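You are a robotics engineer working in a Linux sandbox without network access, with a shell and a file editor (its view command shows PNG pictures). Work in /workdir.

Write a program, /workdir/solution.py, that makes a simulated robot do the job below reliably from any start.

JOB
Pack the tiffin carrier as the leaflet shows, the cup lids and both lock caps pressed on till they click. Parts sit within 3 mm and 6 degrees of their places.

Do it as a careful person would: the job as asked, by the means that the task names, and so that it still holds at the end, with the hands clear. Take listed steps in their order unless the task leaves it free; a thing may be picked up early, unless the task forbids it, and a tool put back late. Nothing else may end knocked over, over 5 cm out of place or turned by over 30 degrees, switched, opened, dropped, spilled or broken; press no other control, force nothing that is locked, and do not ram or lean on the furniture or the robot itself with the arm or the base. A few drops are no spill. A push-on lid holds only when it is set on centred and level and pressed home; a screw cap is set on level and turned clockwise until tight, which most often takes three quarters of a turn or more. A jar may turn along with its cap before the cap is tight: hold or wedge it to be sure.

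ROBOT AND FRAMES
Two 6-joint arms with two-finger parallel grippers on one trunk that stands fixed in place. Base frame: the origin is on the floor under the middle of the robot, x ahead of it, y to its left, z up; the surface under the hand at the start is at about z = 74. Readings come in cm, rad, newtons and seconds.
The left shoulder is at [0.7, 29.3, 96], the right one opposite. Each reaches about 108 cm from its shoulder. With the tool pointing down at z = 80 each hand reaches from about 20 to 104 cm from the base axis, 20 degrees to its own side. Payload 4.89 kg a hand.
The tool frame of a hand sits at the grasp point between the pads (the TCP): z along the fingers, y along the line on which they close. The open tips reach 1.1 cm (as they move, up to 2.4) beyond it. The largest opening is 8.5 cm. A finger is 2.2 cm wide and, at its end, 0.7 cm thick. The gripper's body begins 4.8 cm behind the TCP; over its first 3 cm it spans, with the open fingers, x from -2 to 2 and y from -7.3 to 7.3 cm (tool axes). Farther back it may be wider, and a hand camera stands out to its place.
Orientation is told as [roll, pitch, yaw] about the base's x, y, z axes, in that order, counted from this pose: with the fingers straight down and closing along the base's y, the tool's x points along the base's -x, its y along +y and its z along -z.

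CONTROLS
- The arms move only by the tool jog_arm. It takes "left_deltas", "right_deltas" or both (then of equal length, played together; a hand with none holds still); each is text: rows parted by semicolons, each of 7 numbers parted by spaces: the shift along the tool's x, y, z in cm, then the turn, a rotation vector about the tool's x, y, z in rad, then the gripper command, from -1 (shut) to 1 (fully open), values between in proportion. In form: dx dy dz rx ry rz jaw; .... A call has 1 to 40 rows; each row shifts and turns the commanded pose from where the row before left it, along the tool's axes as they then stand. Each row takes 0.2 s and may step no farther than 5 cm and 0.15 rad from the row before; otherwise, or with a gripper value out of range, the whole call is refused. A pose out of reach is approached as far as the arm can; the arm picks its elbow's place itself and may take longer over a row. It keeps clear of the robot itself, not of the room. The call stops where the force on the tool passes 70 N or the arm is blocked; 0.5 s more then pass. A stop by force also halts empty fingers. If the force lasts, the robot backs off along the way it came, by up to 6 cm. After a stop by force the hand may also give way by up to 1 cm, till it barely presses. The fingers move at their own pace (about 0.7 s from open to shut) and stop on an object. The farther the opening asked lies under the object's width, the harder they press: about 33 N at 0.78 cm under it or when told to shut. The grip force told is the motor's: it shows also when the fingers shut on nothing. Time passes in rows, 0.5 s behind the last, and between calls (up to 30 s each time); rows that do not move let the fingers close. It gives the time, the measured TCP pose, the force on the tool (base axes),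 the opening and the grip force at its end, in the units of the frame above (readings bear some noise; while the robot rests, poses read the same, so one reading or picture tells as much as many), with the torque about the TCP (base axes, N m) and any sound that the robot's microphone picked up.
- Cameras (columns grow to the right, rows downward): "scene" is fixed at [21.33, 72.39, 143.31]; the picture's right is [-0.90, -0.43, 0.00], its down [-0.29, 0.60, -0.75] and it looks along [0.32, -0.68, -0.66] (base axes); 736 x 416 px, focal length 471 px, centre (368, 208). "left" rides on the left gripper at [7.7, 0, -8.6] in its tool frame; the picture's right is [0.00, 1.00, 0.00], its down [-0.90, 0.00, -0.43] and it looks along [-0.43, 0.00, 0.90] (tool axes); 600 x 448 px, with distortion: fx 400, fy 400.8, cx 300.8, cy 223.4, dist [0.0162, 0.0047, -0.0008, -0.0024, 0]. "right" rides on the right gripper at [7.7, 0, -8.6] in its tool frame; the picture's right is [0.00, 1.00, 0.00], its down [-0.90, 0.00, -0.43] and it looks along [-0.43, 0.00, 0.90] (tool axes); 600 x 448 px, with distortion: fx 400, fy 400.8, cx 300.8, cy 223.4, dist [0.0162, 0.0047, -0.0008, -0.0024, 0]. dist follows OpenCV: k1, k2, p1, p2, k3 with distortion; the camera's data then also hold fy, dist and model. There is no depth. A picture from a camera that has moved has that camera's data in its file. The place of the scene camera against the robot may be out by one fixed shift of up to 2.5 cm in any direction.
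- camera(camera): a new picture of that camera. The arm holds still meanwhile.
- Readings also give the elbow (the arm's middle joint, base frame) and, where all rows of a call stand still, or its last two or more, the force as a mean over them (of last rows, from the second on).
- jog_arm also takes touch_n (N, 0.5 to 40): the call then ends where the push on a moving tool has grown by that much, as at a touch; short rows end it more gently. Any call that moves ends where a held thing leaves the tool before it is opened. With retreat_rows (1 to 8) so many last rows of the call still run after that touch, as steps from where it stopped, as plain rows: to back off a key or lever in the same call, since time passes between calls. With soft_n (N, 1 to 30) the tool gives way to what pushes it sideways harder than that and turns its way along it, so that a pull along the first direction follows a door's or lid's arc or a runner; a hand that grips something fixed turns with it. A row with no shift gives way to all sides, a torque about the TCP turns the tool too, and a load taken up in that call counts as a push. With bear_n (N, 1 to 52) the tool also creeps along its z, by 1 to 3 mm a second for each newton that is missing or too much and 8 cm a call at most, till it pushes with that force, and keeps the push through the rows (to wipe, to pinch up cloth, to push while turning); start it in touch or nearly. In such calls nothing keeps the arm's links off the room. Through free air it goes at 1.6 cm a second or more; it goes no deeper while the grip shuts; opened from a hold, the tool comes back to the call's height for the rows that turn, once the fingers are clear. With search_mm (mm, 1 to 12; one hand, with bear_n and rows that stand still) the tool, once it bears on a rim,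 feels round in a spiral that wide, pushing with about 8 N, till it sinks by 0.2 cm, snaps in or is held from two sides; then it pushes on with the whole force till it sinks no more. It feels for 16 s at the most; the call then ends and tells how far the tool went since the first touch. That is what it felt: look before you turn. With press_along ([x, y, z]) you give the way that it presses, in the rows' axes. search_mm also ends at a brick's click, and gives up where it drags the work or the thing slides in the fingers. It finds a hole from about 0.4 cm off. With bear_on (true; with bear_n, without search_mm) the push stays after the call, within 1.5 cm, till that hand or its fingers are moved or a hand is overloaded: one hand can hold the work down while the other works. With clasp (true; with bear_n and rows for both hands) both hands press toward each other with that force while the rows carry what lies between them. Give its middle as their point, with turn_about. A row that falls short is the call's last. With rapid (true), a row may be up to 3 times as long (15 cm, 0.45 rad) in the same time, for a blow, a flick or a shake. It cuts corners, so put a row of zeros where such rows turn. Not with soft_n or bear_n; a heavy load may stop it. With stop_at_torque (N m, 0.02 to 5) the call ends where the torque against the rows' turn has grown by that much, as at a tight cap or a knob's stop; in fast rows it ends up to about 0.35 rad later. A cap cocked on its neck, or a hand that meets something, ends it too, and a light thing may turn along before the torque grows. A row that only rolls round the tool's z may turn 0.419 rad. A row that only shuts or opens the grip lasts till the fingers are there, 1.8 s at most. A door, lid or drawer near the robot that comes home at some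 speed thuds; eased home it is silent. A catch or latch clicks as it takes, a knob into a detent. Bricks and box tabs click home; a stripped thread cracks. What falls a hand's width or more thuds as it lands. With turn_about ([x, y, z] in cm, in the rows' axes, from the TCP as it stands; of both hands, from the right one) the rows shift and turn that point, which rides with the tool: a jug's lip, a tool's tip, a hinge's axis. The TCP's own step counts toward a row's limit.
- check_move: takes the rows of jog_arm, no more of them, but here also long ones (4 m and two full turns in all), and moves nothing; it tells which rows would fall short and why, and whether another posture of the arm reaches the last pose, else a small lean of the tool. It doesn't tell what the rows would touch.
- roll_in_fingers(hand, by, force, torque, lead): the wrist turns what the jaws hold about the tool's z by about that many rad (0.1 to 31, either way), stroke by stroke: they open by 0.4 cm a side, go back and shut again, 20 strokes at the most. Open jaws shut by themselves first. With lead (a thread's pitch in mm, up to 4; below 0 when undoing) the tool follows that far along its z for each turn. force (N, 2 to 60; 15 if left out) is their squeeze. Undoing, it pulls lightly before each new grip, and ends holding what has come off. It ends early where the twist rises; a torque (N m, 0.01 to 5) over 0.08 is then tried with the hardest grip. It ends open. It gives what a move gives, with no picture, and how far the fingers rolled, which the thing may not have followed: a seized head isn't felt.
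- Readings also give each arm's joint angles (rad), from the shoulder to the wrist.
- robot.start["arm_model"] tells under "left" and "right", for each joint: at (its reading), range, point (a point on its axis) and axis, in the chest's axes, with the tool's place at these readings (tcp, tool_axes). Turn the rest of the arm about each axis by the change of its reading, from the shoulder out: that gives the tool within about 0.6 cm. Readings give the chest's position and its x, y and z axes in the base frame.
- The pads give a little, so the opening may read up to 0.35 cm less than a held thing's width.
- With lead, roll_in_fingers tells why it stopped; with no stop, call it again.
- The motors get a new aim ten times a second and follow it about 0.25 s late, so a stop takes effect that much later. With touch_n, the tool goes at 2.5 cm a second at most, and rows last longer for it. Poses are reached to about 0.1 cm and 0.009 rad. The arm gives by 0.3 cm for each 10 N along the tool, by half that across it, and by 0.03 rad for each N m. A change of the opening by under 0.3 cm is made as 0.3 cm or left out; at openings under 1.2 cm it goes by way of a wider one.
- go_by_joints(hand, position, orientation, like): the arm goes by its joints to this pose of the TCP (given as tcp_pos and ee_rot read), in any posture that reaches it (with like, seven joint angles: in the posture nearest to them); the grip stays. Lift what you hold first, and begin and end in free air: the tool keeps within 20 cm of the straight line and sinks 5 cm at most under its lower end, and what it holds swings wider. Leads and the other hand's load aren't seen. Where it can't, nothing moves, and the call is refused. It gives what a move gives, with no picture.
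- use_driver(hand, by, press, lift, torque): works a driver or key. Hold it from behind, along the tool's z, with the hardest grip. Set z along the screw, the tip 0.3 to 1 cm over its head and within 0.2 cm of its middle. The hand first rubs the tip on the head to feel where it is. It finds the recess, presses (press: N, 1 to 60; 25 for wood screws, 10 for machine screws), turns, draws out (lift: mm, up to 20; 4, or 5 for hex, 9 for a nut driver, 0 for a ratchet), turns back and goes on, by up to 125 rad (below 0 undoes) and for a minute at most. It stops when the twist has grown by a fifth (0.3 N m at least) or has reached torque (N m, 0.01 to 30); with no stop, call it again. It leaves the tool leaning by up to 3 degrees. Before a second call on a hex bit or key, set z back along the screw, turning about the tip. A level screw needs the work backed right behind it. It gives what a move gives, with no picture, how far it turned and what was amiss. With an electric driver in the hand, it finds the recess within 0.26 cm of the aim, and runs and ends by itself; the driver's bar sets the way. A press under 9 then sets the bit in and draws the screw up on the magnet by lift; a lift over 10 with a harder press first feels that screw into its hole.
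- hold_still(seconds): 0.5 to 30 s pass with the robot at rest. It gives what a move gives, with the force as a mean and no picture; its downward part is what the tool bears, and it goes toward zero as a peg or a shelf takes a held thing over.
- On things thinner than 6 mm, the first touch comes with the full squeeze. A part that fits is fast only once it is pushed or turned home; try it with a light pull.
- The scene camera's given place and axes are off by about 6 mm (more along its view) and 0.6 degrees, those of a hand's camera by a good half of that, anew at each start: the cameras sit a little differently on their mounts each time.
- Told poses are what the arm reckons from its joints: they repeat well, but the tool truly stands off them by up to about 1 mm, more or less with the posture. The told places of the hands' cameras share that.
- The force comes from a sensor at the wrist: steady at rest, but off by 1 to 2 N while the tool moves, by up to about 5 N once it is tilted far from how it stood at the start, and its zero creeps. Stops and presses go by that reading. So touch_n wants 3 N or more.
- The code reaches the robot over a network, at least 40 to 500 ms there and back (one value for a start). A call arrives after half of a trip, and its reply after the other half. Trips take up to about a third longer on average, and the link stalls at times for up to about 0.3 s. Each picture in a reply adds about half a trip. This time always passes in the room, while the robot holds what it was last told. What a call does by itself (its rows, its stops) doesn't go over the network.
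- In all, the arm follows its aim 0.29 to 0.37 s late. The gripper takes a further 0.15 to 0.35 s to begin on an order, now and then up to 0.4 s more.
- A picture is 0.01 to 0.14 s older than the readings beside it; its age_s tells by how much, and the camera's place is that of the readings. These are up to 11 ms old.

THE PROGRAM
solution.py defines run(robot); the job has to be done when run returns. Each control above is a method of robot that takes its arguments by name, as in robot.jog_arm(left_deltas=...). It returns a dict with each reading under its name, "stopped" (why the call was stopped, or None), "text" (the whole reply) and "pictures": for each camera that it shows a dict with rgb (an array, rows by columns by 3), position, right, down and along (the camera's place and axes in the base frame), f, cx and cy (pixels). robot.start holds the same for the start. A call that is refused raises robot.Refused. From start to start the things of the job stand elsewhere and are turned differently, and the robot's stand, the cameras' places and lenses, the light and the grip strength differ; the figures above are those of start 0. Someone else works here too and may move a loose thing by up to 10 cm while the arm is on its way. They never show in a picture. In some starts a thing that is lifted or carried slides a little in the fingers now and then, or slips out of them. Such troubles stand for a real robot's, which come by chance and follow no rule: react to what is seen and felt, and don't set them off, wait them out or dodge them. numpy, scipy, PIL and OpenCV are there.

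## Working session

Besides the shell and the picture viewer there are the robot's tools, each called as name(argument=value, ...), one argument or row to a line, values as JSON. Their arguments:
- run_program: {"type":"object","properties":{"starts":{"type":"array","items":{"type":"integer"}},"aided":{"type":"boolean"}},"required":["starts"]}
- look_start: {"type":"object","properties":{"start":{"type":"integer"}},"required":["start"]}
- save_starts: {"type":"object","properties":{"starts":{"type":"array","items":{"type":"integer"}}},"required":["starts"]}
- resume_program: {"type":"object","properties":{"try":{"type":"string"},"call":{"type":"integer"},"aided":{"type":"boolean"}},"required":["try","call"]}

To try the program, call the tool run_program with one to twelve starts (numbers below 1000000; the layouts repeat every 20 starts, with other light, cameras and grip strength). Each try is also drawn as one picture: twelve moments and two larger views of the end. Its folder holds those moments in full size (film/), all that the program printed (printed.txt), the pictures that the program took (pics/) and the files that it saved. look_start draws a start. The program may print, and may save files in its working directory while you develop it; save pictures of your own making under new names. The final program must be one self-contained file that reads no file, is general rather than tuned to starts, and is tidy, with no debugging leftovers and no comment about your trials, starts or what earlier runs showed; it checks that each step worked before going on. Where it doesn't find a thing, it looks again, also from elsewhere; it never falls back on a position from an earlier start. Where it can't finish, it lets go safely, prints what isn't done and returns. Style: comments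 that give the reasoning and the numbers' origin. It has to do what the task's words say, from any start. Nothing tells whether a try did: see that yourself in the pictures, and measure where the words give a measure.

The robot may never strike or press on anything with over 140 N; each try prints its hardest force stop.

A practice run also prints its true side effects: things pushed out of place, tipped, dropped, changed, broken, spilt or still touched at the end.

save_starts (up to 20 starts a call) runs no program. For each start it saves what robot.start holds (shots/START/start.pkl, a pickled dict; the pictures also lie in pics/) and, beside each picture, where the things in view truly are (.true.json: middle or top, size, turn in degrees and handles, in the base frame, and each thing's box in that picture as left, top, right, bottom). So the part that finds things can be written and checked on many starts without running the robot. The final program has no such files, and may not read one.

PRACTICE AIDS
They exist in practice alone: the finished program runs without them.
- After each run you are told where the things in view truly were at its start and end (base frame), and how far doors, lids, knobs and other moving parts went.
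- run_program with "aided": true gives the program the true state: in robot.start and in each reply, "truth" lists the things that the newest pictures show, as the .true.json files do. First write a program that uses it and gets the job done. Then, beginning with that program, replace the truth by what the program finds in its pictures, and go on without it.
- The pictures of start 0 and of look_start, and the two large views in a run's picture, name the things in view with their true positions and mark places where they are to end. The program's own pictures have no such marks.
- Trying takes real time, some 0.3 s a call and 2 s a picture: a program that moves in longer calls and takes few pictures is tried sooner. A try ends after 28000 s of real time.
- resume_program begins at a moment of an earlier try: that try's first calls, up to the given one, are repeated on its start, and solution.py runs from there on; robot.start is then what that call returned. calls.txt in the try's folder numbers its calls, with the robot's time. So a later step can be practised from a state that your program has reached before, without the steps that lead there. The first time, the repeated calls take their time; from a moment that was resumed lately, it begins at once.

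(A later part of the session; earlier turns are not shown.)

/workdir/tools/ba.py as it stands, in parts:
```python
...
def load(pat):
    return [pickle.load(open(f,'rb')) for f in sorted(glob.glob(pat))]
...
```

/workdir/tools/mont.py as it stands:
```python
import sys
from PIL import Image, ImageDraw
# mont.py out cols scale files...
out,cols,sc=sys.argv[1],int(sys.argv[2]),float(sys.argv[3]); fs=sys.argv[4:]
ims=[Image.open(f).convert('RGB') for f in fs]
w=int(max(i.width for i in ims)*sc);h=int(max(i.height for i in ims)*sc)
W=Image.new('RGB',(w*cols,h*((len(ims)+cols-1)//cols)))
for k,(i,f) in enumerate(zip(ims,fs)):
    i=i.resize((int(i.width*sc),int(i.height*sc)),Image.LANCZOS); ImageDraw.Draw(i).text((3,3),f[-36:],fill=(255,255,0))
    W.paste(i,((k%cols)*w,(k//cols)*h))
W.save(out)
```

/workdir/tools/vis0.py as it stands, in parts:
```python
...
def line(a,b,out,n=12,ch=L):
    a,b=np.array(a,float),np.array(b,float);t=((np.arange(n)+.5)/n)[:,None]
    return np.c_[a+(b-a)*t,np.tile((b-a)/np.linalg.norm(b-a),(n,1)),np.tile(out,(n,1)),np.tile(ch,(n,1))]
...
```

```bash
cd /workdir; cat tools/vis0.py; cat tools/g2.py; cat tools/e8.py
```

```text
import numpy as np, cv2, pickle, glob
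from scipy.spatial.transform import Rotation as Rot
from scipy.optimize import least_squares
np.set_printoptions(suppress=True,linewidth=200,precision=3)
def pose(R=np.eye(3),p=(0,0,0)):
    T=np.eye(4);T[:3,:3]=R;T[:3,3]=p;return T
def twist(x): return pose(Rot.from_rotvec(x[3:6]).as_matrix(),x[:3])
def rz(d): return Rot.from_euler('z',d,degrees=True).as_matrix()
def ap(T,P): return np.asarray(P,float)@T[:3,:3].T+T[:3,3]
inv=np.linalg.inv
R0=np.diag([-1.,1,-1])
class Shot:
    def __init__(s,f,mount=None):
        d=pickle.load(open(f,'rb'));s.d=d;s.name=f
        s.rgb=d['rgb'];s.img=cv2.GaussianBlur(s.rgb.astype(np.float32),(0,0),.6)
        U,_,V=np.linalg.svd(np.c_[d['right'],d['down'],d['along']]);s.told=pose(U@V,d['position'])
        s.k=np.array([d['f'],d['fy'],d['cx'],d['cy'],*d['dist'][:4]])
        s.hand=d.get('hand') or ('left' if any(k in f for k in ('cream','green','cups','roti')) else 'right')
        if 'hand' in d: s.tool=pose(Rot.from_euler('xyz',d['reply'][s.hand+'_ee_rot']).as_matrix()@R0,d['reply'][s.hand+'_tcp_pos'])
        s.T=s.told@twist(mount[s.hand]) if mount else s.told
    def proj(s,P,T=None,k=None):
        T=s.T if T is None else T;k=s.k if k is None else k
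        c=(np.asarray(P,float)-T[:3,3])@T[:3,:3];x=c[...,0]/c[...,2];y=c[...,1]/c[...,2];r=x*x+y*y;g=1+k[4]*r+k[5]*r*r
        return np.stack([k[0]*(x*g+2*k[6]*x*y+k[7]*(r+2*x*x))+k[2],k[1]*(y*g+k[6]*(r+2*y*y)+2*k[7]*x*y)+k[3]],-1)
    def ray(s,uv):
        K=np.array([[s.k[0],0,s.k[2]],[0,s.k[1],s.k[3]],[0,0,1]])
        n=cv2.undistortPoints(np.array(uv,float).reshape(-1,1,2),K,s.k[4:8]).reshape(-1,2)
        return np.c_[n,np.ones(len(n))]@s.T[:3,:3].T
    def at(s,uv,val,ax=2):
        r=s.ray(uv);return s.T[:3,3]+r*((val-s.T[ax,3])/r[:,ax])[:,None]
L=np.array([1,1,1])/3.;WARM=np.array([.5,.5,-1])
def ring(r,z,c=(0,0),n=48,ch=L):
    a=(np.arange(n)+.5)*2*np.pi/n;o=np.c_[np.cos(a),np.sin(a),0*a]
    return np.c_[o*r+[c[0],c[1],z],np.c_[-o[:,1],o[:,0],0*a],o,np.tile(ch,(n,1))]
def line(a,b,out,n=12,ch=L):
    a,b=np.array(a,float),np.array(b,float);t=((np.arange(n)+.5)/n)[:,None]
    return np.c_[a+(b-a)*t,np.tile((b-a)/np.linalg.norm(b-a),(n,1)),np.tile(out,(n,1)),np.tile(ch,(n,1))]
def search(s,E,T,reach,Tc=None,minc=3):
    P=ap(T,E[:,:3]);uv=s.proj(P,Tc);t=s.proj(P+.01*E[:,3:6]@T[:3,:3].T,Tc)-uv;o=s.proj(P+.01*E[:,6:9]@T[:3,:3].T,Tc)-uv
    t/=np.linalg.norm(t,axis=1)[:,None];n=np.c_[t[:,1],-t[:,0]];n*=np.sign((n*o).sum(1))[:,None]
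    d=np.arange(-reach-1,reach+1.01,.5)
    pr=0
    for k in (-1,0,1):
        xy=(uv[:,None]+t[:,None]*k+n[:,None]*d[None,:,None]).astype(np.float32)
        pr=pr+cv2.remap(s.img,xy[...,0],xy[...,1],cv2.INTER_CUBIC,borderMode=cv2.BORDER_REPLICATE)/3
    v=(pr*E[:,None,9:12]).sum(2);g=v[:,:-2]-v[:,2:];d=d[1:-1]
    pk=(g[:,1:-1]>=g[:,:-2])&(g[:,1:-1]>g[:,2:]);sc=np.where(pk,g[:,1:-1]*np.exp(-.5*(d[1:-1]/reach)**2),0)
    i=sc.argmax(1)+1;r=np.arange(len(i));a,b,c=g[r,i-1],g[r,i],g[r,i+1]
    off=d[i]+.25*(a-c)/np.minimum(a-2*b+c,-1e-6)
    ok=(sc.max(1)>minc)&(uv[:,0]>4)&(uv[:,0]<595)&(uv[:,1]>4)&(uv[:,1]<443)
    return uv+n*off[:,None],n,ok,b
def solve(x,model,shots,cam=None,reaches=(8,4,2,2),prior=None,verbose=True,minc=3,fingers=True):
    # model(x,shot)->edges in world ; cam(x,shot)->(T,k)
    cam=cam or (lambda x,s:(s.T,s.k))
    for reach in reaches:
        obs=[]
        for s in shots:
            E=model(x,s);e,n,ok,b=search(s,E,np.eye(4),reach,cam(x,s)[0],minc)
            ok&=np.isfinite(E[:,0])&(np.abs(E[:,9:12]).sum(1)>0)
            if fingers: ok&=~((e[:,1]>285)&((e[:,0]<170)|(e[:,0]>428)))
            obs.append((e,n,ok))
        def res(x,split=False):
            r=[((s.proj(model(x,s)[ok,:3],*cam(x,s))-e[ok])*n[ok]).sum(1) for s,(e,n,ok) in zip(shots,obs)]
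            if split: return r
            return np.concatenate(r+([prior(x)] if prior else []))
        r=least_squares(res,x,loss='cauchy',f_scale=reach/4,max_nfev=15);x=r.x
    rr=res(x,True)
    if verbose: print('n',[len(a) for a in rr],'med',np.array([np.median(np.abs(a)) if len(a) else 0 for a in rr]))
    return x,obs
def world(E,T):
    E=E.copy();E[:,:3]=ap(T,E[:,:3]);E[:,3:6]=E[:,3:6]@T[:3,:3].T;E[:,6:9]=E[:,6:9]@T[:3,:3].T;return E
def overlay(s,P,out,T=None,box=None,S=900,obs=None):
    uv=s.proj(P,T)
    if box is None:
        g=(uv[:,0]>0)&(uv[:,0]<600)&(uv[:,1]>0)&(uv[:,1]<448)
        c=(uv[g].min(0)+uv[g].max(0))/2;h=(uv[g].max(0)-uv[g].min(0)).max()/2+12
    else: c=np.array(box[:2]);h=box[2]
    k=S/2/h;M=np.array([[k,0,S/2-k*c[0]],[0,k,S/2-k*c[1]]])
    im=cv2.warpAffine(s.rgb[:,:,::-1],M,(S,S),flags=cv2.INTER_CUBIC)
    for p in uv:
        if np.isfinite(p).all() and abs(p).max()<5000: cv2.circle(im,tuple(np.round((M@[*p,1])*16).astype(int)),20,(0,0,255),-1,cv2.LINE_AA,4)
    if out: cv2.imwrite(out,im)
    return im
def sheet(ims,cols,out):
    while len(ims)%cols: ims.append(ims[0]*0)
    cv2.imwrite(out,np.vstack([np.hstack(ims[i:i+cols]) for i in range(0,len(ims),cols)]))
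def through(E,T,s,R=6.66,H=5.2):
    e=ap(inv(T),s.T[:3,3]);t=(H-E[:,2])/(e[2]-E[:,2]);q=E[:,:2]+(e[:2]-E[:,:2])*t[:,None]
    E=E.copy();E[np.linalg.norm(q,axis=1)>R-.2,9:]=0;return E
import sys;sys.path.insert(0,'tools')
from vis0 import *
he=pickle.load(open('out/he1.pkl','rb'))
fs=sorted(glob.glob('runs/005_start0/cal_l*.pkl'))
shots=[Shot(f,he) for f in fs][:10]
def cream(x,s):
    T=pose(p=[73.5,9,75])@twist(np.r_[x[:3],0,0,x[3]]);w,z=x[4:6]
    E=[ring(6.663,5.2,n=96),ring(.88,4.73,(8.02,0),24),ring(.88,4.73,(-8.02,0),24)]
    E+=[through(line([-5.5,a*w,z],[5.5,a*w,z],[0,a,0],24),T,s) for a in(-1,1)]
    return world(np.vstack(E),T)
x,obs=solve(np.r_[0,0,0,0,.12,2.7],cream,shots);print(x)
cam=lambda x,s:(s.told@twist(x[6:12]),s.k)
x,obs=solve(np.r_[x,he['left']],cream,shots,cam);print(x[:6],x[6:9],np.degrees(x[9:]))
he['left']=x[6:];pickle.dump(he,open('out/he2.pkl','wb'))
shots=[Shot(f,he) for f in fs][:10]
ims=[overlay(shots[8],cream(x,shots[8])[:,:3],None,S=500)]
G=[Shot('runs/003_start0/green_%s.pkl'%n,he) for n in('top','obl')]+[shots[i] for i in (0,1,2,5)]
def green(x,s):
    T=pose(rz(-22),[75.8,35,77.6])@twist(x[:6])@pose(p=[0,0,-2.6]);so,sr,sz,sri=x[6:10]
    E=[ring(6.663,5.2,n=96),ring(.88,4.73,(8.02,0),24),ring(.88,4.73,(-8.02,0),24)]
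    if use: E+=[through(np.vstack([ring(sr,sz,(0,b*so),32),ring(sri,sz,(0,b*so),32,-L)]),T,s) for b in (-1,1)]
    return world(np.vstack(E),T)
use=0;x,obs=solve(np.r_[0,0,0,-.1,.05,0,3.3,2.9,1.3,2.6],green,G,reaches=(16,8,8,4,2));print(x)
use=1;x,obs=solve(x,green,G);print(x)
ims+=[overlay(G[0],green(x,G[0])[:,:3],None,S=500)]
R=[Shot('runs/003_start0/%s.pkl'%n,he) for n in('frame_top','frame_obl','handle_a','pink_obl','rodtip','handle_b')]+[Shot('runs/005_start0/cal_r%02d.pkl'%i,he) for i in (11,12)]
O=np.array([-.11,-.08,-.1])
def frame(x,s):
    T=pose(rz(-90),O+[69.5,-9.5,75])@twist(np.r_[x[:2],0,0,0,x[2]]);r,z,lw,lx,lz=x[3:8]
    E=[ring(r,z,n=96)]
    for a in(-1,1): E+=[line([a*lx,-lw,lz],[a*lx,lw,lz],[a,0,0],6)]+[line([a*7.4,b*lw,lz],[a*lx,b*lw,lz],[0,b,0],5) for b in(-1,1)]
    return world(np.vstack(E),T)
x,obs=solve(np.r_[0,0,0,7.2,1.2,.9,8.8,.9],frame,R);print('frame',x)
ims+=[overlay(R[1],frame(x,R[1])[:,:3],None,S=500)]
H=[Shot('runs/003_start0/%s.pkl'%n,he) for n in('frame_top','handle_a','handle_b')]+[Shot('runs/005_start0/cal_r%02d.pkl'%i,he) for i in (11,12)]
def handle(x,s):
    T=pose(rz(-90),O+[54.5,-9.5,75])@twist(np.r_[x[:2],0,0,0,x[2]]);ex,r,z,br,bz,bl=x[3:9]
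    E=[ring(r,z,(a*ex,0),24) for a in (-1,1)]
    e=ap(inv(T),s.T[:3,3]);v=e[1:]-[0,bz];D=np.linalg.norm(v);a0=np.arctan2(v[1],v[0]);da=np.arccos(br/D)
    for a in(a0-da,a0+da):
        o=np.array([0,np.cos(a),np.sin(a)]);E+=[line(o*br+[-3,0,bz],o*br+[3,0,bz],o,16,WARM)]
    for b in(-1,1):
        q=ring(br,0,n=24,ch=WARM);q=world(q,pose(Rot.from_euler('y',90,degrees=True).as_matrix(),[b*bl,0,bz]));q[:,6:9]=[b,0,0]
        k=np.argsort(-((q[:,1:3]-[0,bz])@[np.cos(0.),0]*0+np.arange(24)*0))
        q[((q[:,1:3]-[0,bz])@v)/D/br<.5,9:]=0;E+=[q]
    return world(np.vstack(E),T)
x,obs=solve(np.r_[0,0,0,8,.9,2.2,.85,6.85,3.6],handle,H);print('handle',x)
ims+=[overlay(H[2],handle(x,H[2])[:,:3],None,S=500)]
C=[Shot('runs/003_start0/%s.pkl'%n,he) for n in('cover_top','cover_obl')]+[Shot('runs/005_start0/cal_r%02d.pkl'%i,he) for i in (0,1,2,3,4,5)]
GR=np.array([-1,1,0.])
def cover(x,s):
    T=pose(p=O+[74.5,-45.3,75])@twist(np.r_[x[:2],0,0,0,0]);r,z,kr,kz=x[2:6]
    k=ring(kr,kz,n=24,ch=-np.array([0,1,0]));e=ap(inv(T),s.T[:3,3]);
    if np.hypot(*e[:2])>1: k[k[:,6:8]@e[:2]>0,9:]=0
    return world(np.vstack([ring(r,z,n=64,ch=GR),k]),T)
x,obs=solve(np.r_[0,0,6.9,.9,1.1,3.0],cover,C);print('cover',x)
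ims+=[overlay(C[1],cover(x,C[1])[:,:3],None,S=500)]
U=[Shot('runs/003_start0/%s.pkl'%n,he) for n in('cups_top','cups_obl')]+[shots[i] for i in (0,1,2,3,4,5)]
def cup(x,s):
    T=pose(p=[60.5,21.5,75])@twist(np.r_[x[:2],0,0,0,0]);r,z,ri,dr,dz,lr,lz=x[2:9];B=np.array([0,0,1.])
    return world(np.vstack([ring(r,z,n=48,ch=B),ring(ri,z,n=48,ch=-B),ring(lr,lz,(-7.2,-.5),48,np.array([1,0,-.5]))]),T)
x,obs=solve(np.r_[0,0,2.5,3,2.4,2.3,2.5,2.9,1.55],cup,U);print('cup',x)
ims+=[overlay(U[1],cup(x,U[1])[:,:3],None,S=500)]
sheet(ims,3,'out/m1.png')
def run(robot):
    x=X(robot);h='left'
    for k,(c,yaw,s,w) in enumerate((([57.5,7.3,78.2],-75,-2.55,3.7),([58.1,43.8,77.2],-123,2.55,3.3))):
        C=pose(ori(yaw),[c[0],c[1],c[2]-.85+2.2])
        via(x,h,C,90,jaw=jw(5.4));go(x,h,C,step=2);x.pic(h,f'roti_at{k}');x.grip(h,jw(w));go(x,h,up(C,4));x.pic(h,f'roti_in{k}')
        P=pose(ori(0),[73.5,9+s,82.5]);via(x,h,P,89);fine(x,h,P)
        down(x,h,3.5,3.5,.25);rep(x,h,'roti down');x.grip(h,jw(4.4));go(x,h,up(here(x,h),8));x.pic(h,f'roti_done{k}');tru(x,'roti',[73.5,9])
    via(x,h,pose(ori(),[60,30,104]),104)
    h='right'
    R=ori(-90,45);cap=pose(rx(90),[63.9,-43.3,75.8])   # cap z: from bore to top
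    C=pose(R,[63.9,-43.3-1.1,77.45])
    via(x,h,C,90,jaw=jw(3.5));go(x,h,up(C,3));x.pic(h,'cap_pre');tru(x,'cap');go(x,h,C,touch_n=4,step=.5);rep(x,h,'at');x.grip(h,-1);go(x,h,up(C,4));x.pic(h,'cap_in');tru(x,'cap')
    G=np.linalg.inv(cap)@C
    P=pose(rz(180),[69.5,-17.5,93.9+1.1+1])@G
    print(R2rpy(P[:3,:3]))
    if abs(R2rpy(P[:3,:3])[2]-1.57)>1: P=pose(rz(0),[69.5,-17.5,93.9+1.1+1])@G
    via(x,h,pose(ori(0,0),[65,-35,100]),100);go(x,h,up(P,4));fine(x,h,P);x.pic(h,'cap_over');tru(x,'cap')
    x.view('left',[69.5,-17.5,94],20,-30,-55,'cap_side')
    down(x,h,1.9,3.5,.2);rep(x,h,'cap down');x.pic('left','cap_side2');x.grip(h,jw(3));x.pic('left','cap_side3');tru(x,'cap');go(x,h,up(here(x,h),6))
    x.jaw[h]=-1;go(x,h,pose(ori(90),[69.5,-17.5,102]));down(x,h,7,3.5,.3);rep(x,h,'tips');x.pic('left','cap_side4')
    for f in (8,14,20,30):
        x.jog(h,[[0]*6+[x.jaw[h]]]*5,bear_n=f,press_along=[-.2,0,.98]);rep(x,h,f'bear{f}')
        if x.last.get('heard'): break
    x.pic('left','cap_side5');go(x,h,up(here(x,h),6));tru(x,'cap');tru(x,'frame')
```

View /workdir/start0/pics/000_scene.png

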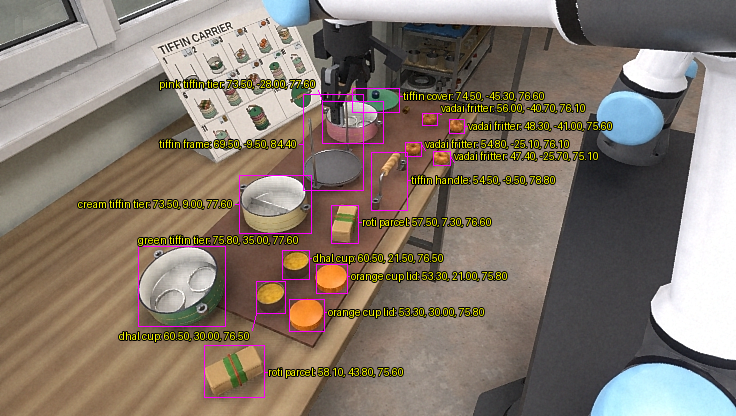

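```bash
cd /workdir; cat tools/dump.py; cat shots/3/pics/000_scene.true.json | head -60; ls shots/3/pics; ls runs/003_start0 | tr '\n' ' '; cat tools/e6.py tools/e7.py
```

```text
import json,pickle,glob
for s in range(20):
    d={}
    for c in ['scene','left','right']:
        for t in json.load(open(f'shots/{s}/pics/000_{c}.true.json'))['things']:
            d[(t['name'],tuple(t['centre']))]=t
    st=pickle.load(open(f'shots/{s}/start.pkl','rb'))
    print('START',s,st['left_tcp_pos'],st['right_tcp_pos'],st['chest position'], st['chest axes'][0])
    print('   '+'; '.join(f"{k[0].replace('tiffin ','')} {t['centre']} y{t['yaw']:.0f}"+(f" TILT{t['tilt']}" if t['tilt'] else '') for k,t in sorted(d.items())))
{"time_s": 0.0, "things": [{"name": "tiffin frame", "centre": [82.7, -12.4, 84.4], "size": [17.6, 14.4, 18.9], "yaw": -10.0, "tilt": 0, "foot_top_z": [75.0, 93.9], "box": [387, 173, 422, 244]}, {"name": "green tiffin tier", "centre": [83.5, 26.0, 77.6], "size": [17.8, 13.8, 5.2], "yaw": 0.0, "tilt": 0, "foot_top_z": [75.0, 80.2], "box": [301, 114, 351, 155]}, {"name": "cream tiffin tier", "centre": [83.5, 9.0, 77.6], "size": [17.8, 13.8, 5.2], "yaw": 0.0, "tilt": 0, "foot_top_z": [75.0, 80.2], "box": [327, 146, 379, 190]}, {"name": "pink tiffin tier", "centre": [84.8, -29.7, 77.6], "size": [17.8, 13.8, 5.2], "yaw": 178.0, "tilt": 0, "foot_top_z": [75.0, 80.2], "box": [403, 234, 461, 288]}, {"name": "dhal cup", "centre": [79.9, 40.8, 75.5], "size": [5.0, 5.0, 3.0], "yaw": -54.0, "tilt": 0, "foot_top_z": [74.0, 77.0], "box": [289, 108, 304, 124]}, {"name": "dhal cup", "centre": [70.5, 21.5, 76.5], "size": [5.0, 5.0, 3.0], "yaw": -90.0, "tilt": 0, "foot_top_z": [75.0, 78.0], "box": [288, 152, 305, 170]}, {"name": "roti parcel", "centre": [60.0, 10.8, 76.6], "size": [8.4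, 4.0, 3.2], "yaw": -54.0, "tilt": 0, "foot_top_z": [75.0, 78.2], "box": [265, 187, 297, 210]}, {"name": "roti parcel", "centre": [69.8, 7.4, 76.6], "size": [8.4, 4.0, 3.2], "yaw": 79.0, "tilt": 0, "foot_top_z": [75.0, 78.2], "box": [306, 178, 327, 207]}, {"name": "vadai fritter", "centre": [62.1, -43.9, 76.1], "size": [4.2, 4.1, 2.2], "yaw": -31.0, "tilt": 0, "foot_top_z": [75.0, 77.2], "box": [379, 342, 397, 360]}, {"name": "vadai fritter", "centre": [61.5, -51.5, 76.1], "size": [4.2, 4.1, 2.2], "yaw": 105.0, "tilt": 0, "foot_top_z": [75.0, 77.2], "box": [394, 370, 413, 389]}, {"name": "vadai fritter", "centre": [70.2, -25.5, 76.1], "size": [4.2, 4.1, 2.2], "yaw": -90.0, "tilt": 0, "foot_top_z": [75.0, 77.2]}, {"name": "vadai fritter", "centre": [73.4, -41.5, 76.1], "size": [4.2, 4.1, 2.2], "yaw": -154.0, "tilt": 0, "foot_top_z": [75.0, 77.2], "box": [413, 312, 430, 328]}, {"name": "tiffin cover", "centre": [84.5, -45.3, 76.6], "size": [13.8, 13.8, 3.3], "yaw": -90.0, "tilt": 0, "foot_top_z": [75.0, 78.3], "box": [439, 287, 494, 338]}, {"name": "tiffin handle", "centre": [64.5, -9.5, 78.8], "size": [17.8, 1.8, 7.7], "yaw": -90.0, "tilt": 0, "foot_top_z": [75.0, 82.7], "box": [336, 254, 344, 269]}, {"name": "orange cup lid", "centre": [63.3, 30.0, 75.8], "size": [5.8, 5.8, 1.6], "yaw": -90.0, "tilt": 0, "foot_top_z": [75.0, 76.5], "box": [255, 147, 274, 163]}, {"name": "orange cup lid", "centre": [63.3, 21.0, 75.8], "size": [5.8, 5.8, 1.6], "yaw": -90.0, "tilt": 0, "foot_top_z": [75.0, 76.5], "box": [267, 165, 287, 182]}]}000_left.json
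000_left.png
000_left.true.json
000_right.json
000_right.png
000_right.true.json
000_scene.json
000_scene.png
000_scene.true.json
calls.txt cap1_a.pkl cap1_a.png cap1_b.pkl cap1_b.png cap1_c.pkl cap1_c.png cover_obl.pkl cover_obl.png cover_top.pkl cover_top.png cream_obl.pkl cream_obl.png cream_top.pkl cream_top.png cups_obl.pkl cups_obl.png cups_top.pkl cups_top.png film film.png frame_obl.pkl frame_obl.png frame_top.pkl frame_top.png green_obl.pkl green_obl.png green_top.pkl green_top.png handle_a.pkl handle_a.png handle_b.pkl handle_b.png pics pink_obl.pkl pink_obl.png pink_top.pkl pink_top.png printed.txt rodtip.pkl rodtip.png roti.pkl roti.png solution.py vadai_a.pkl vadai_a.png vadai_b.pkl vadai_b.png def run(robot):
    x=X(robot);h='left';x.last=robot.hold_still(seconds=.5);x.jaw[h]=-1
    G=pose(R0,[0,-6.78,4.9])
    F=pose(rz(-90),[69.5,-9.5,75])
    via(x,h,up(F,20)@G);fine(x,h,up(F,20)@G);rep(x,h,'over');tru(x,'green')
    fine(x,h,up(F,16)@G)
    x.move('right',[60,-40,103],ori(90,-55));x.view('right',[69.5,-17.5,94],18,90,-55,'t_side')
    down(x,h,3,3.5);rep(x,h,'thread');x.pic('right','t_side2');tru(x,'green');tru(x,'frame')
    down(x,h,14,4,.5);rep(x,h,'down');tru(x,'green');tru(x,'frame')
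    x.grip(h,jw(2.4));rep(x,h,'open');go(x,h,up(here(x,h),22));tru(x,'green')
    x.move('right',[60,-40,103],ori(90,-55));x.move('right',[55,-40,105],ori())
    # cups
    for k,(c,s) in enumerate((([60.5,30],-3.3),([60.5,21.5],3.3))):
        C=pose(ori(),[*c,78.5])
        via(x,h,C,jaw=jw(6.4));go(x,h,up(C,3));go(x,h,C,touch_n=4);x.grip(h,jw(4.6));rep(x,h,'cup');go(x,h,up(C,4));x.pic(h,f'cup_in{k}')
        P=pose(ori(),[69.5+s,-9.5,82.5]);via(x,h,P);fine(x,h,P);x.pic(h,f'cup_over{k}');tru(x,'cup')
        down(x,h,4,3.5,.25);rep(x,h,'cup down');x.grip(h,jw(6));go(x,h,up(here(x,h),6));x.pic(h,f'cup_done{k}');tru(x,'cup')
    for k,(c,s) in enumerate((([53.3,30],-3.3),([53.3,21],3.3))):
        C=pose(ori(),[*c,77.2])
        via(x,h,C,jaw=jw(7.2));go(x,h,up(C,3));go(x,h,C,touch_n=4);x.grip(h,jw(5.3));rep(x,h,'lid');go(x,h,up(C,4));x.pic(h,f'lid_in{k}')
        P=pose(ori(),[69.5+s,-9.5,83]);via(x,h,P);fine(x,h,P);x.pic(h,f'lid_over{k}');tru(x,'lid')
        down(x,h,4,3.5,.25);rep(x,h,'lid down');tru(x,'lid')
        if k==0:
            for i in range(4):
                go(x,h,up(here(x,h),-.3));rep(x,h,'push')
        x.grip(h,jw(6.8));go(x,h,up(here(x,h),4));x.pic(h,f'lid_done{k}');tru(x,'lid')
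        x.grip(h,jw(2));down(x,h,5,4,.25);rep(x,h,'tips')
        for f in (10,20,30,45):
            x.jog(h,[[0]*6+[x.jaw[h]]]*6,bear_n=f);rep(x,h,f'bear{f}')
        go(x,h,up(here(x,h),6));x.pic(h,f'lid_pressed{k}');tru(x,'lid')
    go(x,h,up(here(x,h),15))
def run(robot):
    x=X(robot);h='left';x.last=robot.hold_still(seconds=.5);x.jaw[h]=0;O=[69.5,-9.5]
    via(x,h,pose(ori(),[60,30,104]),104)
    h='right';via(x,h,pose(ori(-13,-34.5),[80,-10,104]),104)
    x.view(h,[103.3,-7.5,85.5],20,-13,-34.5,'l6a');x.view(h,[103.3,-7.5,85.5],14,-13,-34.5,'l6');x.view(h,[101.5,-15.3,85.5],14,-13,-34.5,'l7');x.view(h,[101.5,-15.3,85.5],24,-13,-34.5,'l7a')
    via(x,h,pose(ori(),[60,-40,104]),104)
    h='left'
    T=pose(rz(0),[73.5,9,75]);G=pose(R0,[0,6.78,4.9])
    via(x,h,T@G,jaw=jw(2.6));go(x,h,up(T@G,4));go(x,h,T@G,touch_n=5);x.grip(h,-1);go(x,h,up(T@G,4),step=1);x.pic(h,'cream_in')
    F=pose(rz(90),[69.5,-9.5,75])
    via(x,h,up(F,20)@G);fine(x,h,up(F,16)@G);down(x,h,14,4,.5);rep(x,h,'down');x.grip(h,jw(2.4));go(x,h,up(here(x,h),16));tru(x,'cream')
    for k,(c,yaw,s,w) in enumerate((([57.5,7.3,78.2],-75,-2.55,3.7),([58.1,43.8,77.2],-123,2.55,3.0))):
        C=pose(ori(yaw),[c[0],c[1],c[2]-1.2+2.2])
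        via(x,h,C,jaw=jw(5.4));go(x,h,up(C,3));go(x,h,C,touch_n=4);x.grip(h,jw(w));go(x,h,up(C,4));x.pic(h,f'roti_in{k}')
        P=pose(ori(-90),[69.5+s,-9.5,89]);via(x,h,P);fine(x,h,P);x.pic(h,f'roti_over{k}')
        down(x,h,5,3.5,.25);rep(x,h,'roti down');x.grip(h,jw(4.5));go(x,h,up(here(x,h),6));x.pic(h,f'roti_done{k}');tru(x,'roti',O)
    via(x,h,pose(ori(),[60,30,104]),104)
    h='right'
    T=pose(rz(0),[73.5,-28,75]);G=pose(R0,[0,-6.78,4.9])
    via(x,h,T@G,jaw=jw(2.6));go(x,h,up(T@G,4));go(x,h,T@G,touch_n=5);x.grip(h,-1);go(x,h,up(T@G,4),step=1);x.pic(h,'pink_in')
    F=pose(rz(-90),[69.5,-9.5,75])
    via(x,h,up(F,20)@G);fine(x,h,up(F,16)@G);down(x,h,14,4,.5);rep(x,h,'down');x.grip(h,jw(2.4));go(x,h,up(here(x,h),12));tru(x,'pink')
    for k,(c,s,w) in enumerate((([54.8,-25.1,76.1],(1,1),4.0),([56,-40.7,76.1],(-1,-1),3.7),([47.4,-25.7,75.1],(1,-1),3.3),([48.3,-41,75.6],(-1,1),3.9))):
        C=pose(ori(0,-27 if k==3 else 0),c)@pose(p=[0,0,-1.7])
        via(x,h,C,jaw=jw(5.6));go(x,h,up(C,3));go(x,h,C,touch_n=4);x.grip(h,jw(w));go(x,h,up(C,4));x.pic(h,f'vad_in{k}');rep(x,h,'held')
        P=pose(ori(45*s[0]*s[1]),[69.5+2.61*s[0],-9.5+2.61*s[1],92]);via(x,h,P);fine(x,h,P)
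        down(x,h,5,3.5,.25);rep(x,h,'vad down');x.grip(h,jw(4.8));go(x,h,up(here(x,h),8));x.pic(h,f'vad_done{k}')
    tru(x,'vadai',O)
    C=pose(ori(),[74.5,-45.3,76.3+2.4])
    via(x,h,C,jaw=jw(4.5));go(x,h,up(C,3));go(x,h,C,touch_n=4);x.grip(h,-1);go(x,h,up(C,4));x.pic(h,'cover_in')
    P=pose(ori(),[69.5,-9.5,96]);via(x,h,P);fine(x,h,P);down(x,h,5,3.5,.25);rep(x,h,'cover down');x.grip(h,jw(4));go(x,h,up(here(x,h),8));x.pic(h,'cover_done');tru(x,'cover')
    C=pose(ori(90),[54.5,-9.5,81.83+1.0])
    via(x,h,C,jaw=jw(4.5));go(x,h,up(C,3));go(x,h,C,touch_n=4);x.grip(h,-1);go(x,h,up(C,4));x.pic(h,'handle_in')
    P=pose(ori(90),[69.5,-9.5,103]);via(x,h,P,104);fine(x,h,P);x.pic(h,'handle_over');down(x,h,6,3.5,.25);rep(x,h,'handle down');x.grip(h,jw(4));go(x,h,up(here(x,h),8));x.pic(h,'handle_done');tru(x,'handle')
```

```bash
cd /workdir; cat > tools/plan_view.py <<'EOF'
import json,glob,numpy as np,cv2
ims=[]
col={'green':(60,160,60),'cream':(150,220,230),'pink':(170,150,240),'cover':(120,200,100),'lid':(0,130,255),'cup':(0,200,220),'roti':(90,140,190),'vadai':(20,80,170),'handle':(200,200,200),'frame':(120,120,120),'cap':(255,0,255)}
S=4.2
for s in range(20):
    im=np.full((int(70*S),int(130*S),3),30,np.uint8)
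    P=lambda x,y:(int((65-y)*S),int((105-x)*S))
    seen=[]
    for f in sorted(glob.glob(f'shots/{s}/pics/*.true.json')):
        d=json.load(open(f));d=d if isinstance(d,list) else d.get('things',d)
        for t in d:
            k=[c for c in col if c in t['name']]
            if not k: continue
            k=k[0];c=t['centre']
            if (k,c) in seen: continue
            seen.append((k,c))
            a=np.radians(t['yaw']);u=np.array([np.cos(a),np.sin(a)])
            r={'green':6.9,'cream':6.9,'pink':6.9,'cover':6.9,'frame':7.2,'lid':2.9,'cup':2.5,'vadai':2.1,'cap':1}.get(k)
            if r: cv2.circle(im,P(*c[:2]),int(r*S),col[k],-1,cv2.LINE_AA)
            if k in('green','cream','pink','frame','handle'): cv2.line(im,P(*(c[:2]+u*8.8)),P(*(c[:2]-u*8.8)),(255,255,255),3)
            if k=='roti': cv2.line(im,P(*(c[:2]+u*2.4)),P(*(c[:2]-u*2.4)),col[k],int(4*S))
            if t['tilt']>3: cv2.putText(im,str(int(t['tilt'])),P(*c[:2]),0,.4,(255,255,255))
    cv2.putText(im,str(s),(5,20),0,.7,(255,255,255),2);cv2.rectangle(im,(0,0),im.shape[1::-1],(90,90,90))
    ims.append(im)
cv2.imwrite('out/plans.png',np.vstack([np.hstack(ims[i:i+4]) for i in range(0,20,4)]))
EOF
python tools/plan_view.py
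```

```text
(no output)
```

View /workdir/out/plans.png

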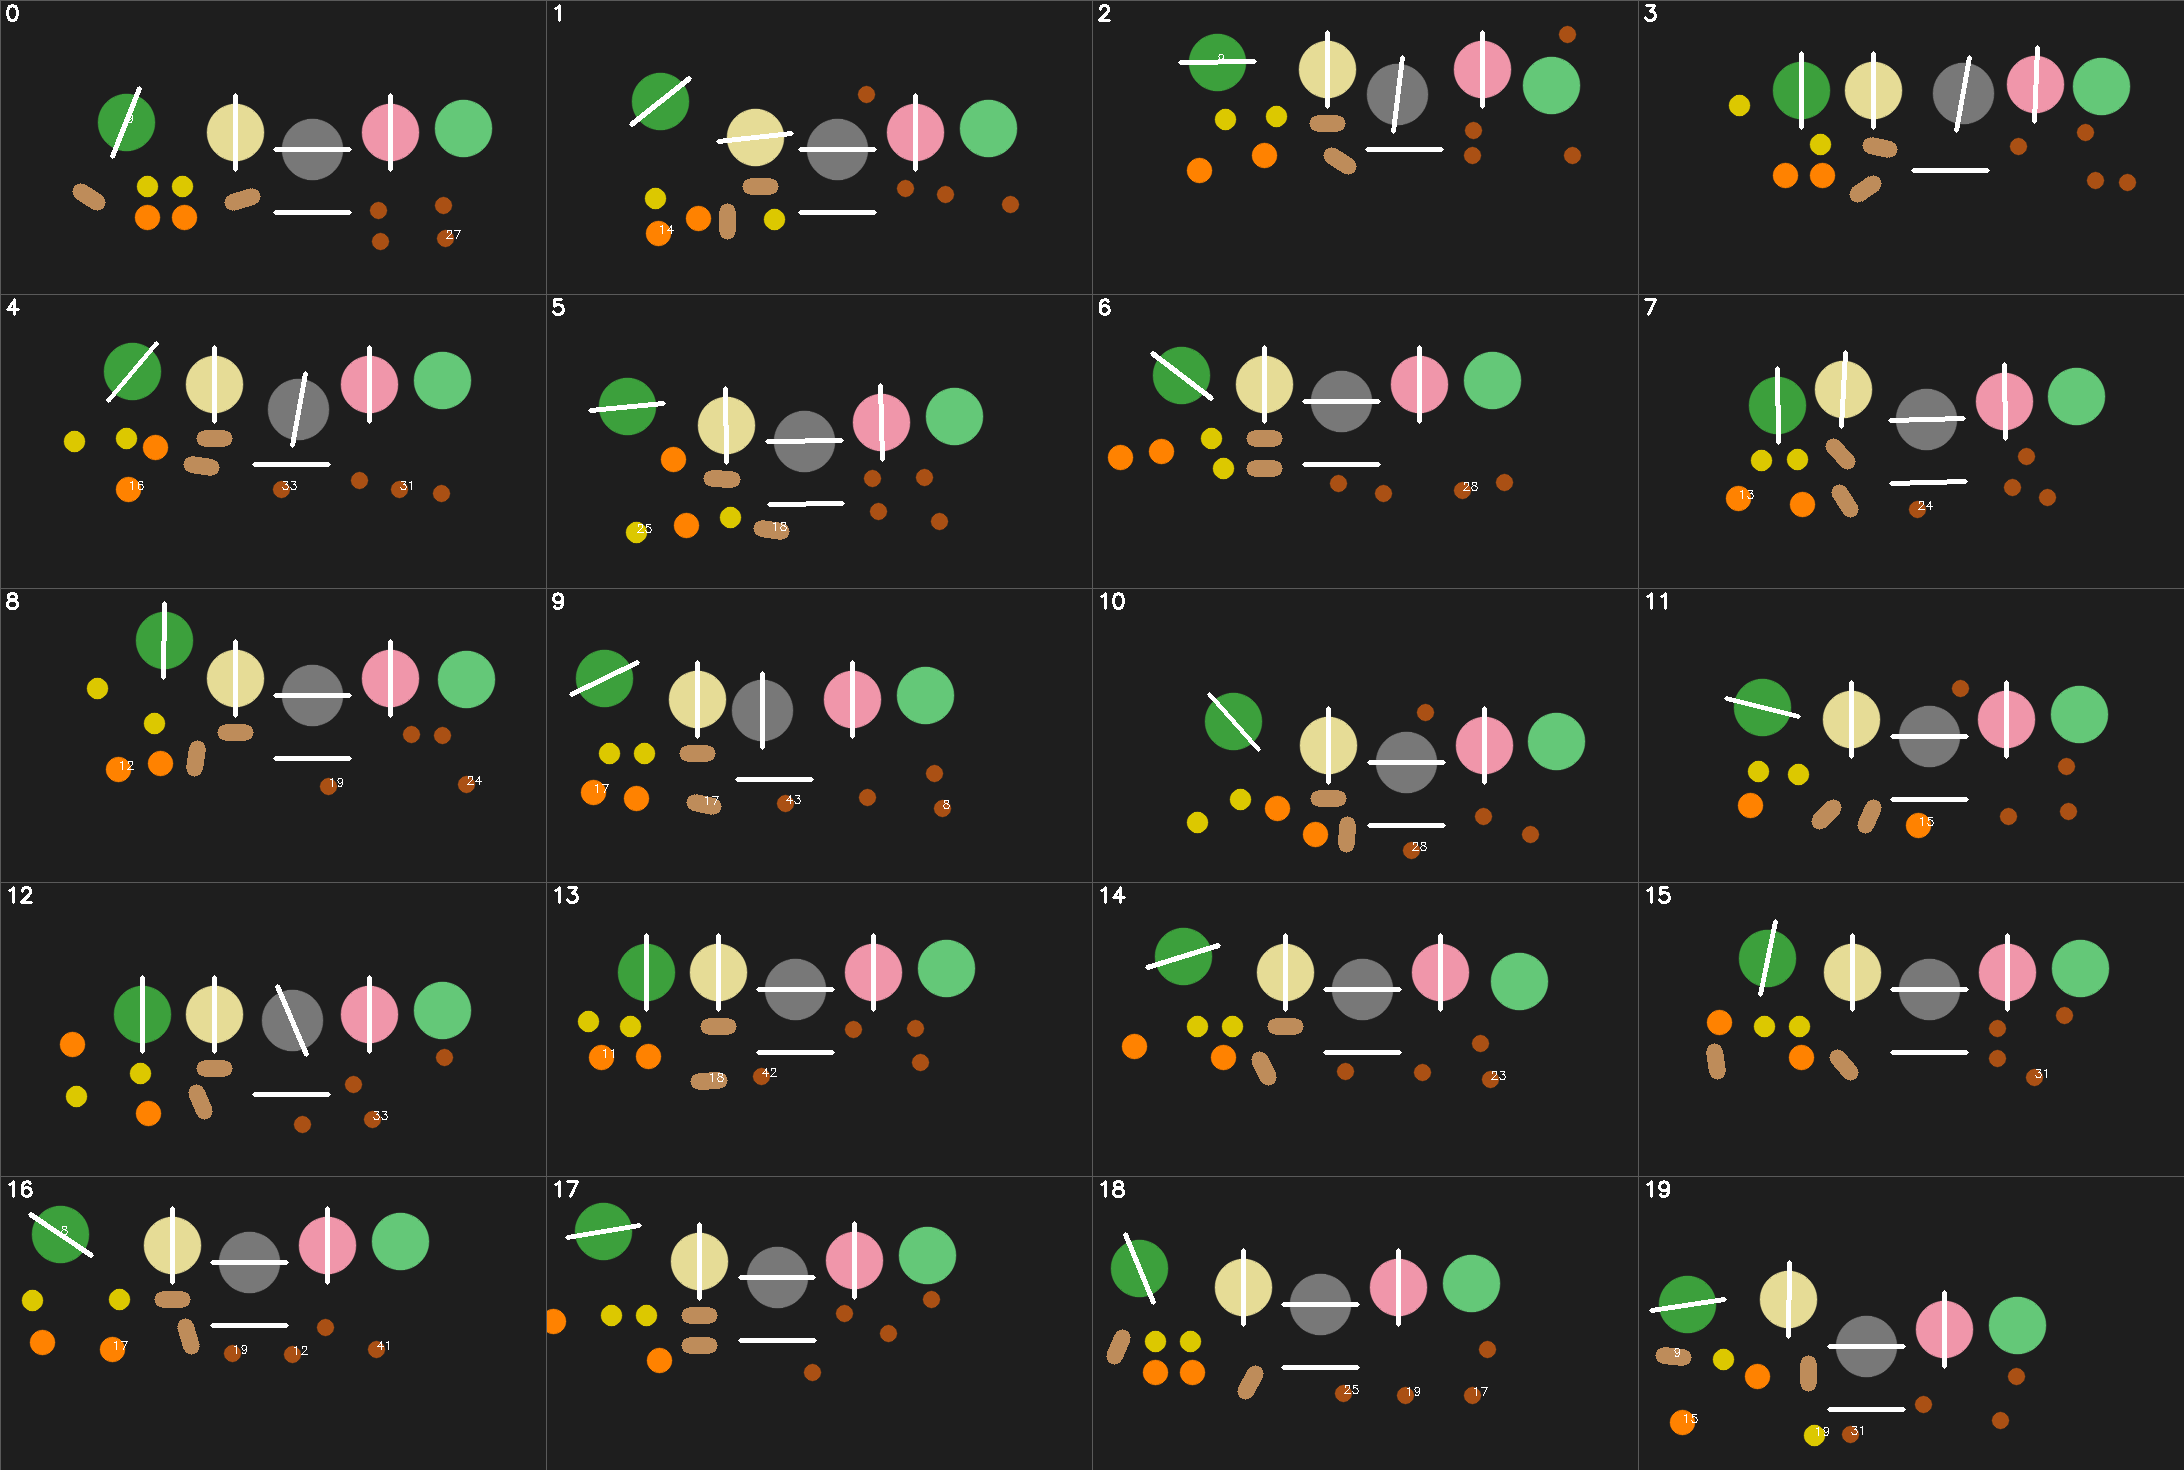

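```bash
cd /workdir; python tools/mont.py out/m1.png 4 0.75 runs/003_start0/{frame_top,frame_obl,handle_a,cap1_a,cap1_b,cups_top,cups_obl,roti,vadai_a,cover_obl,green_obl,pink_top}.png
```

```text
(no output)
```

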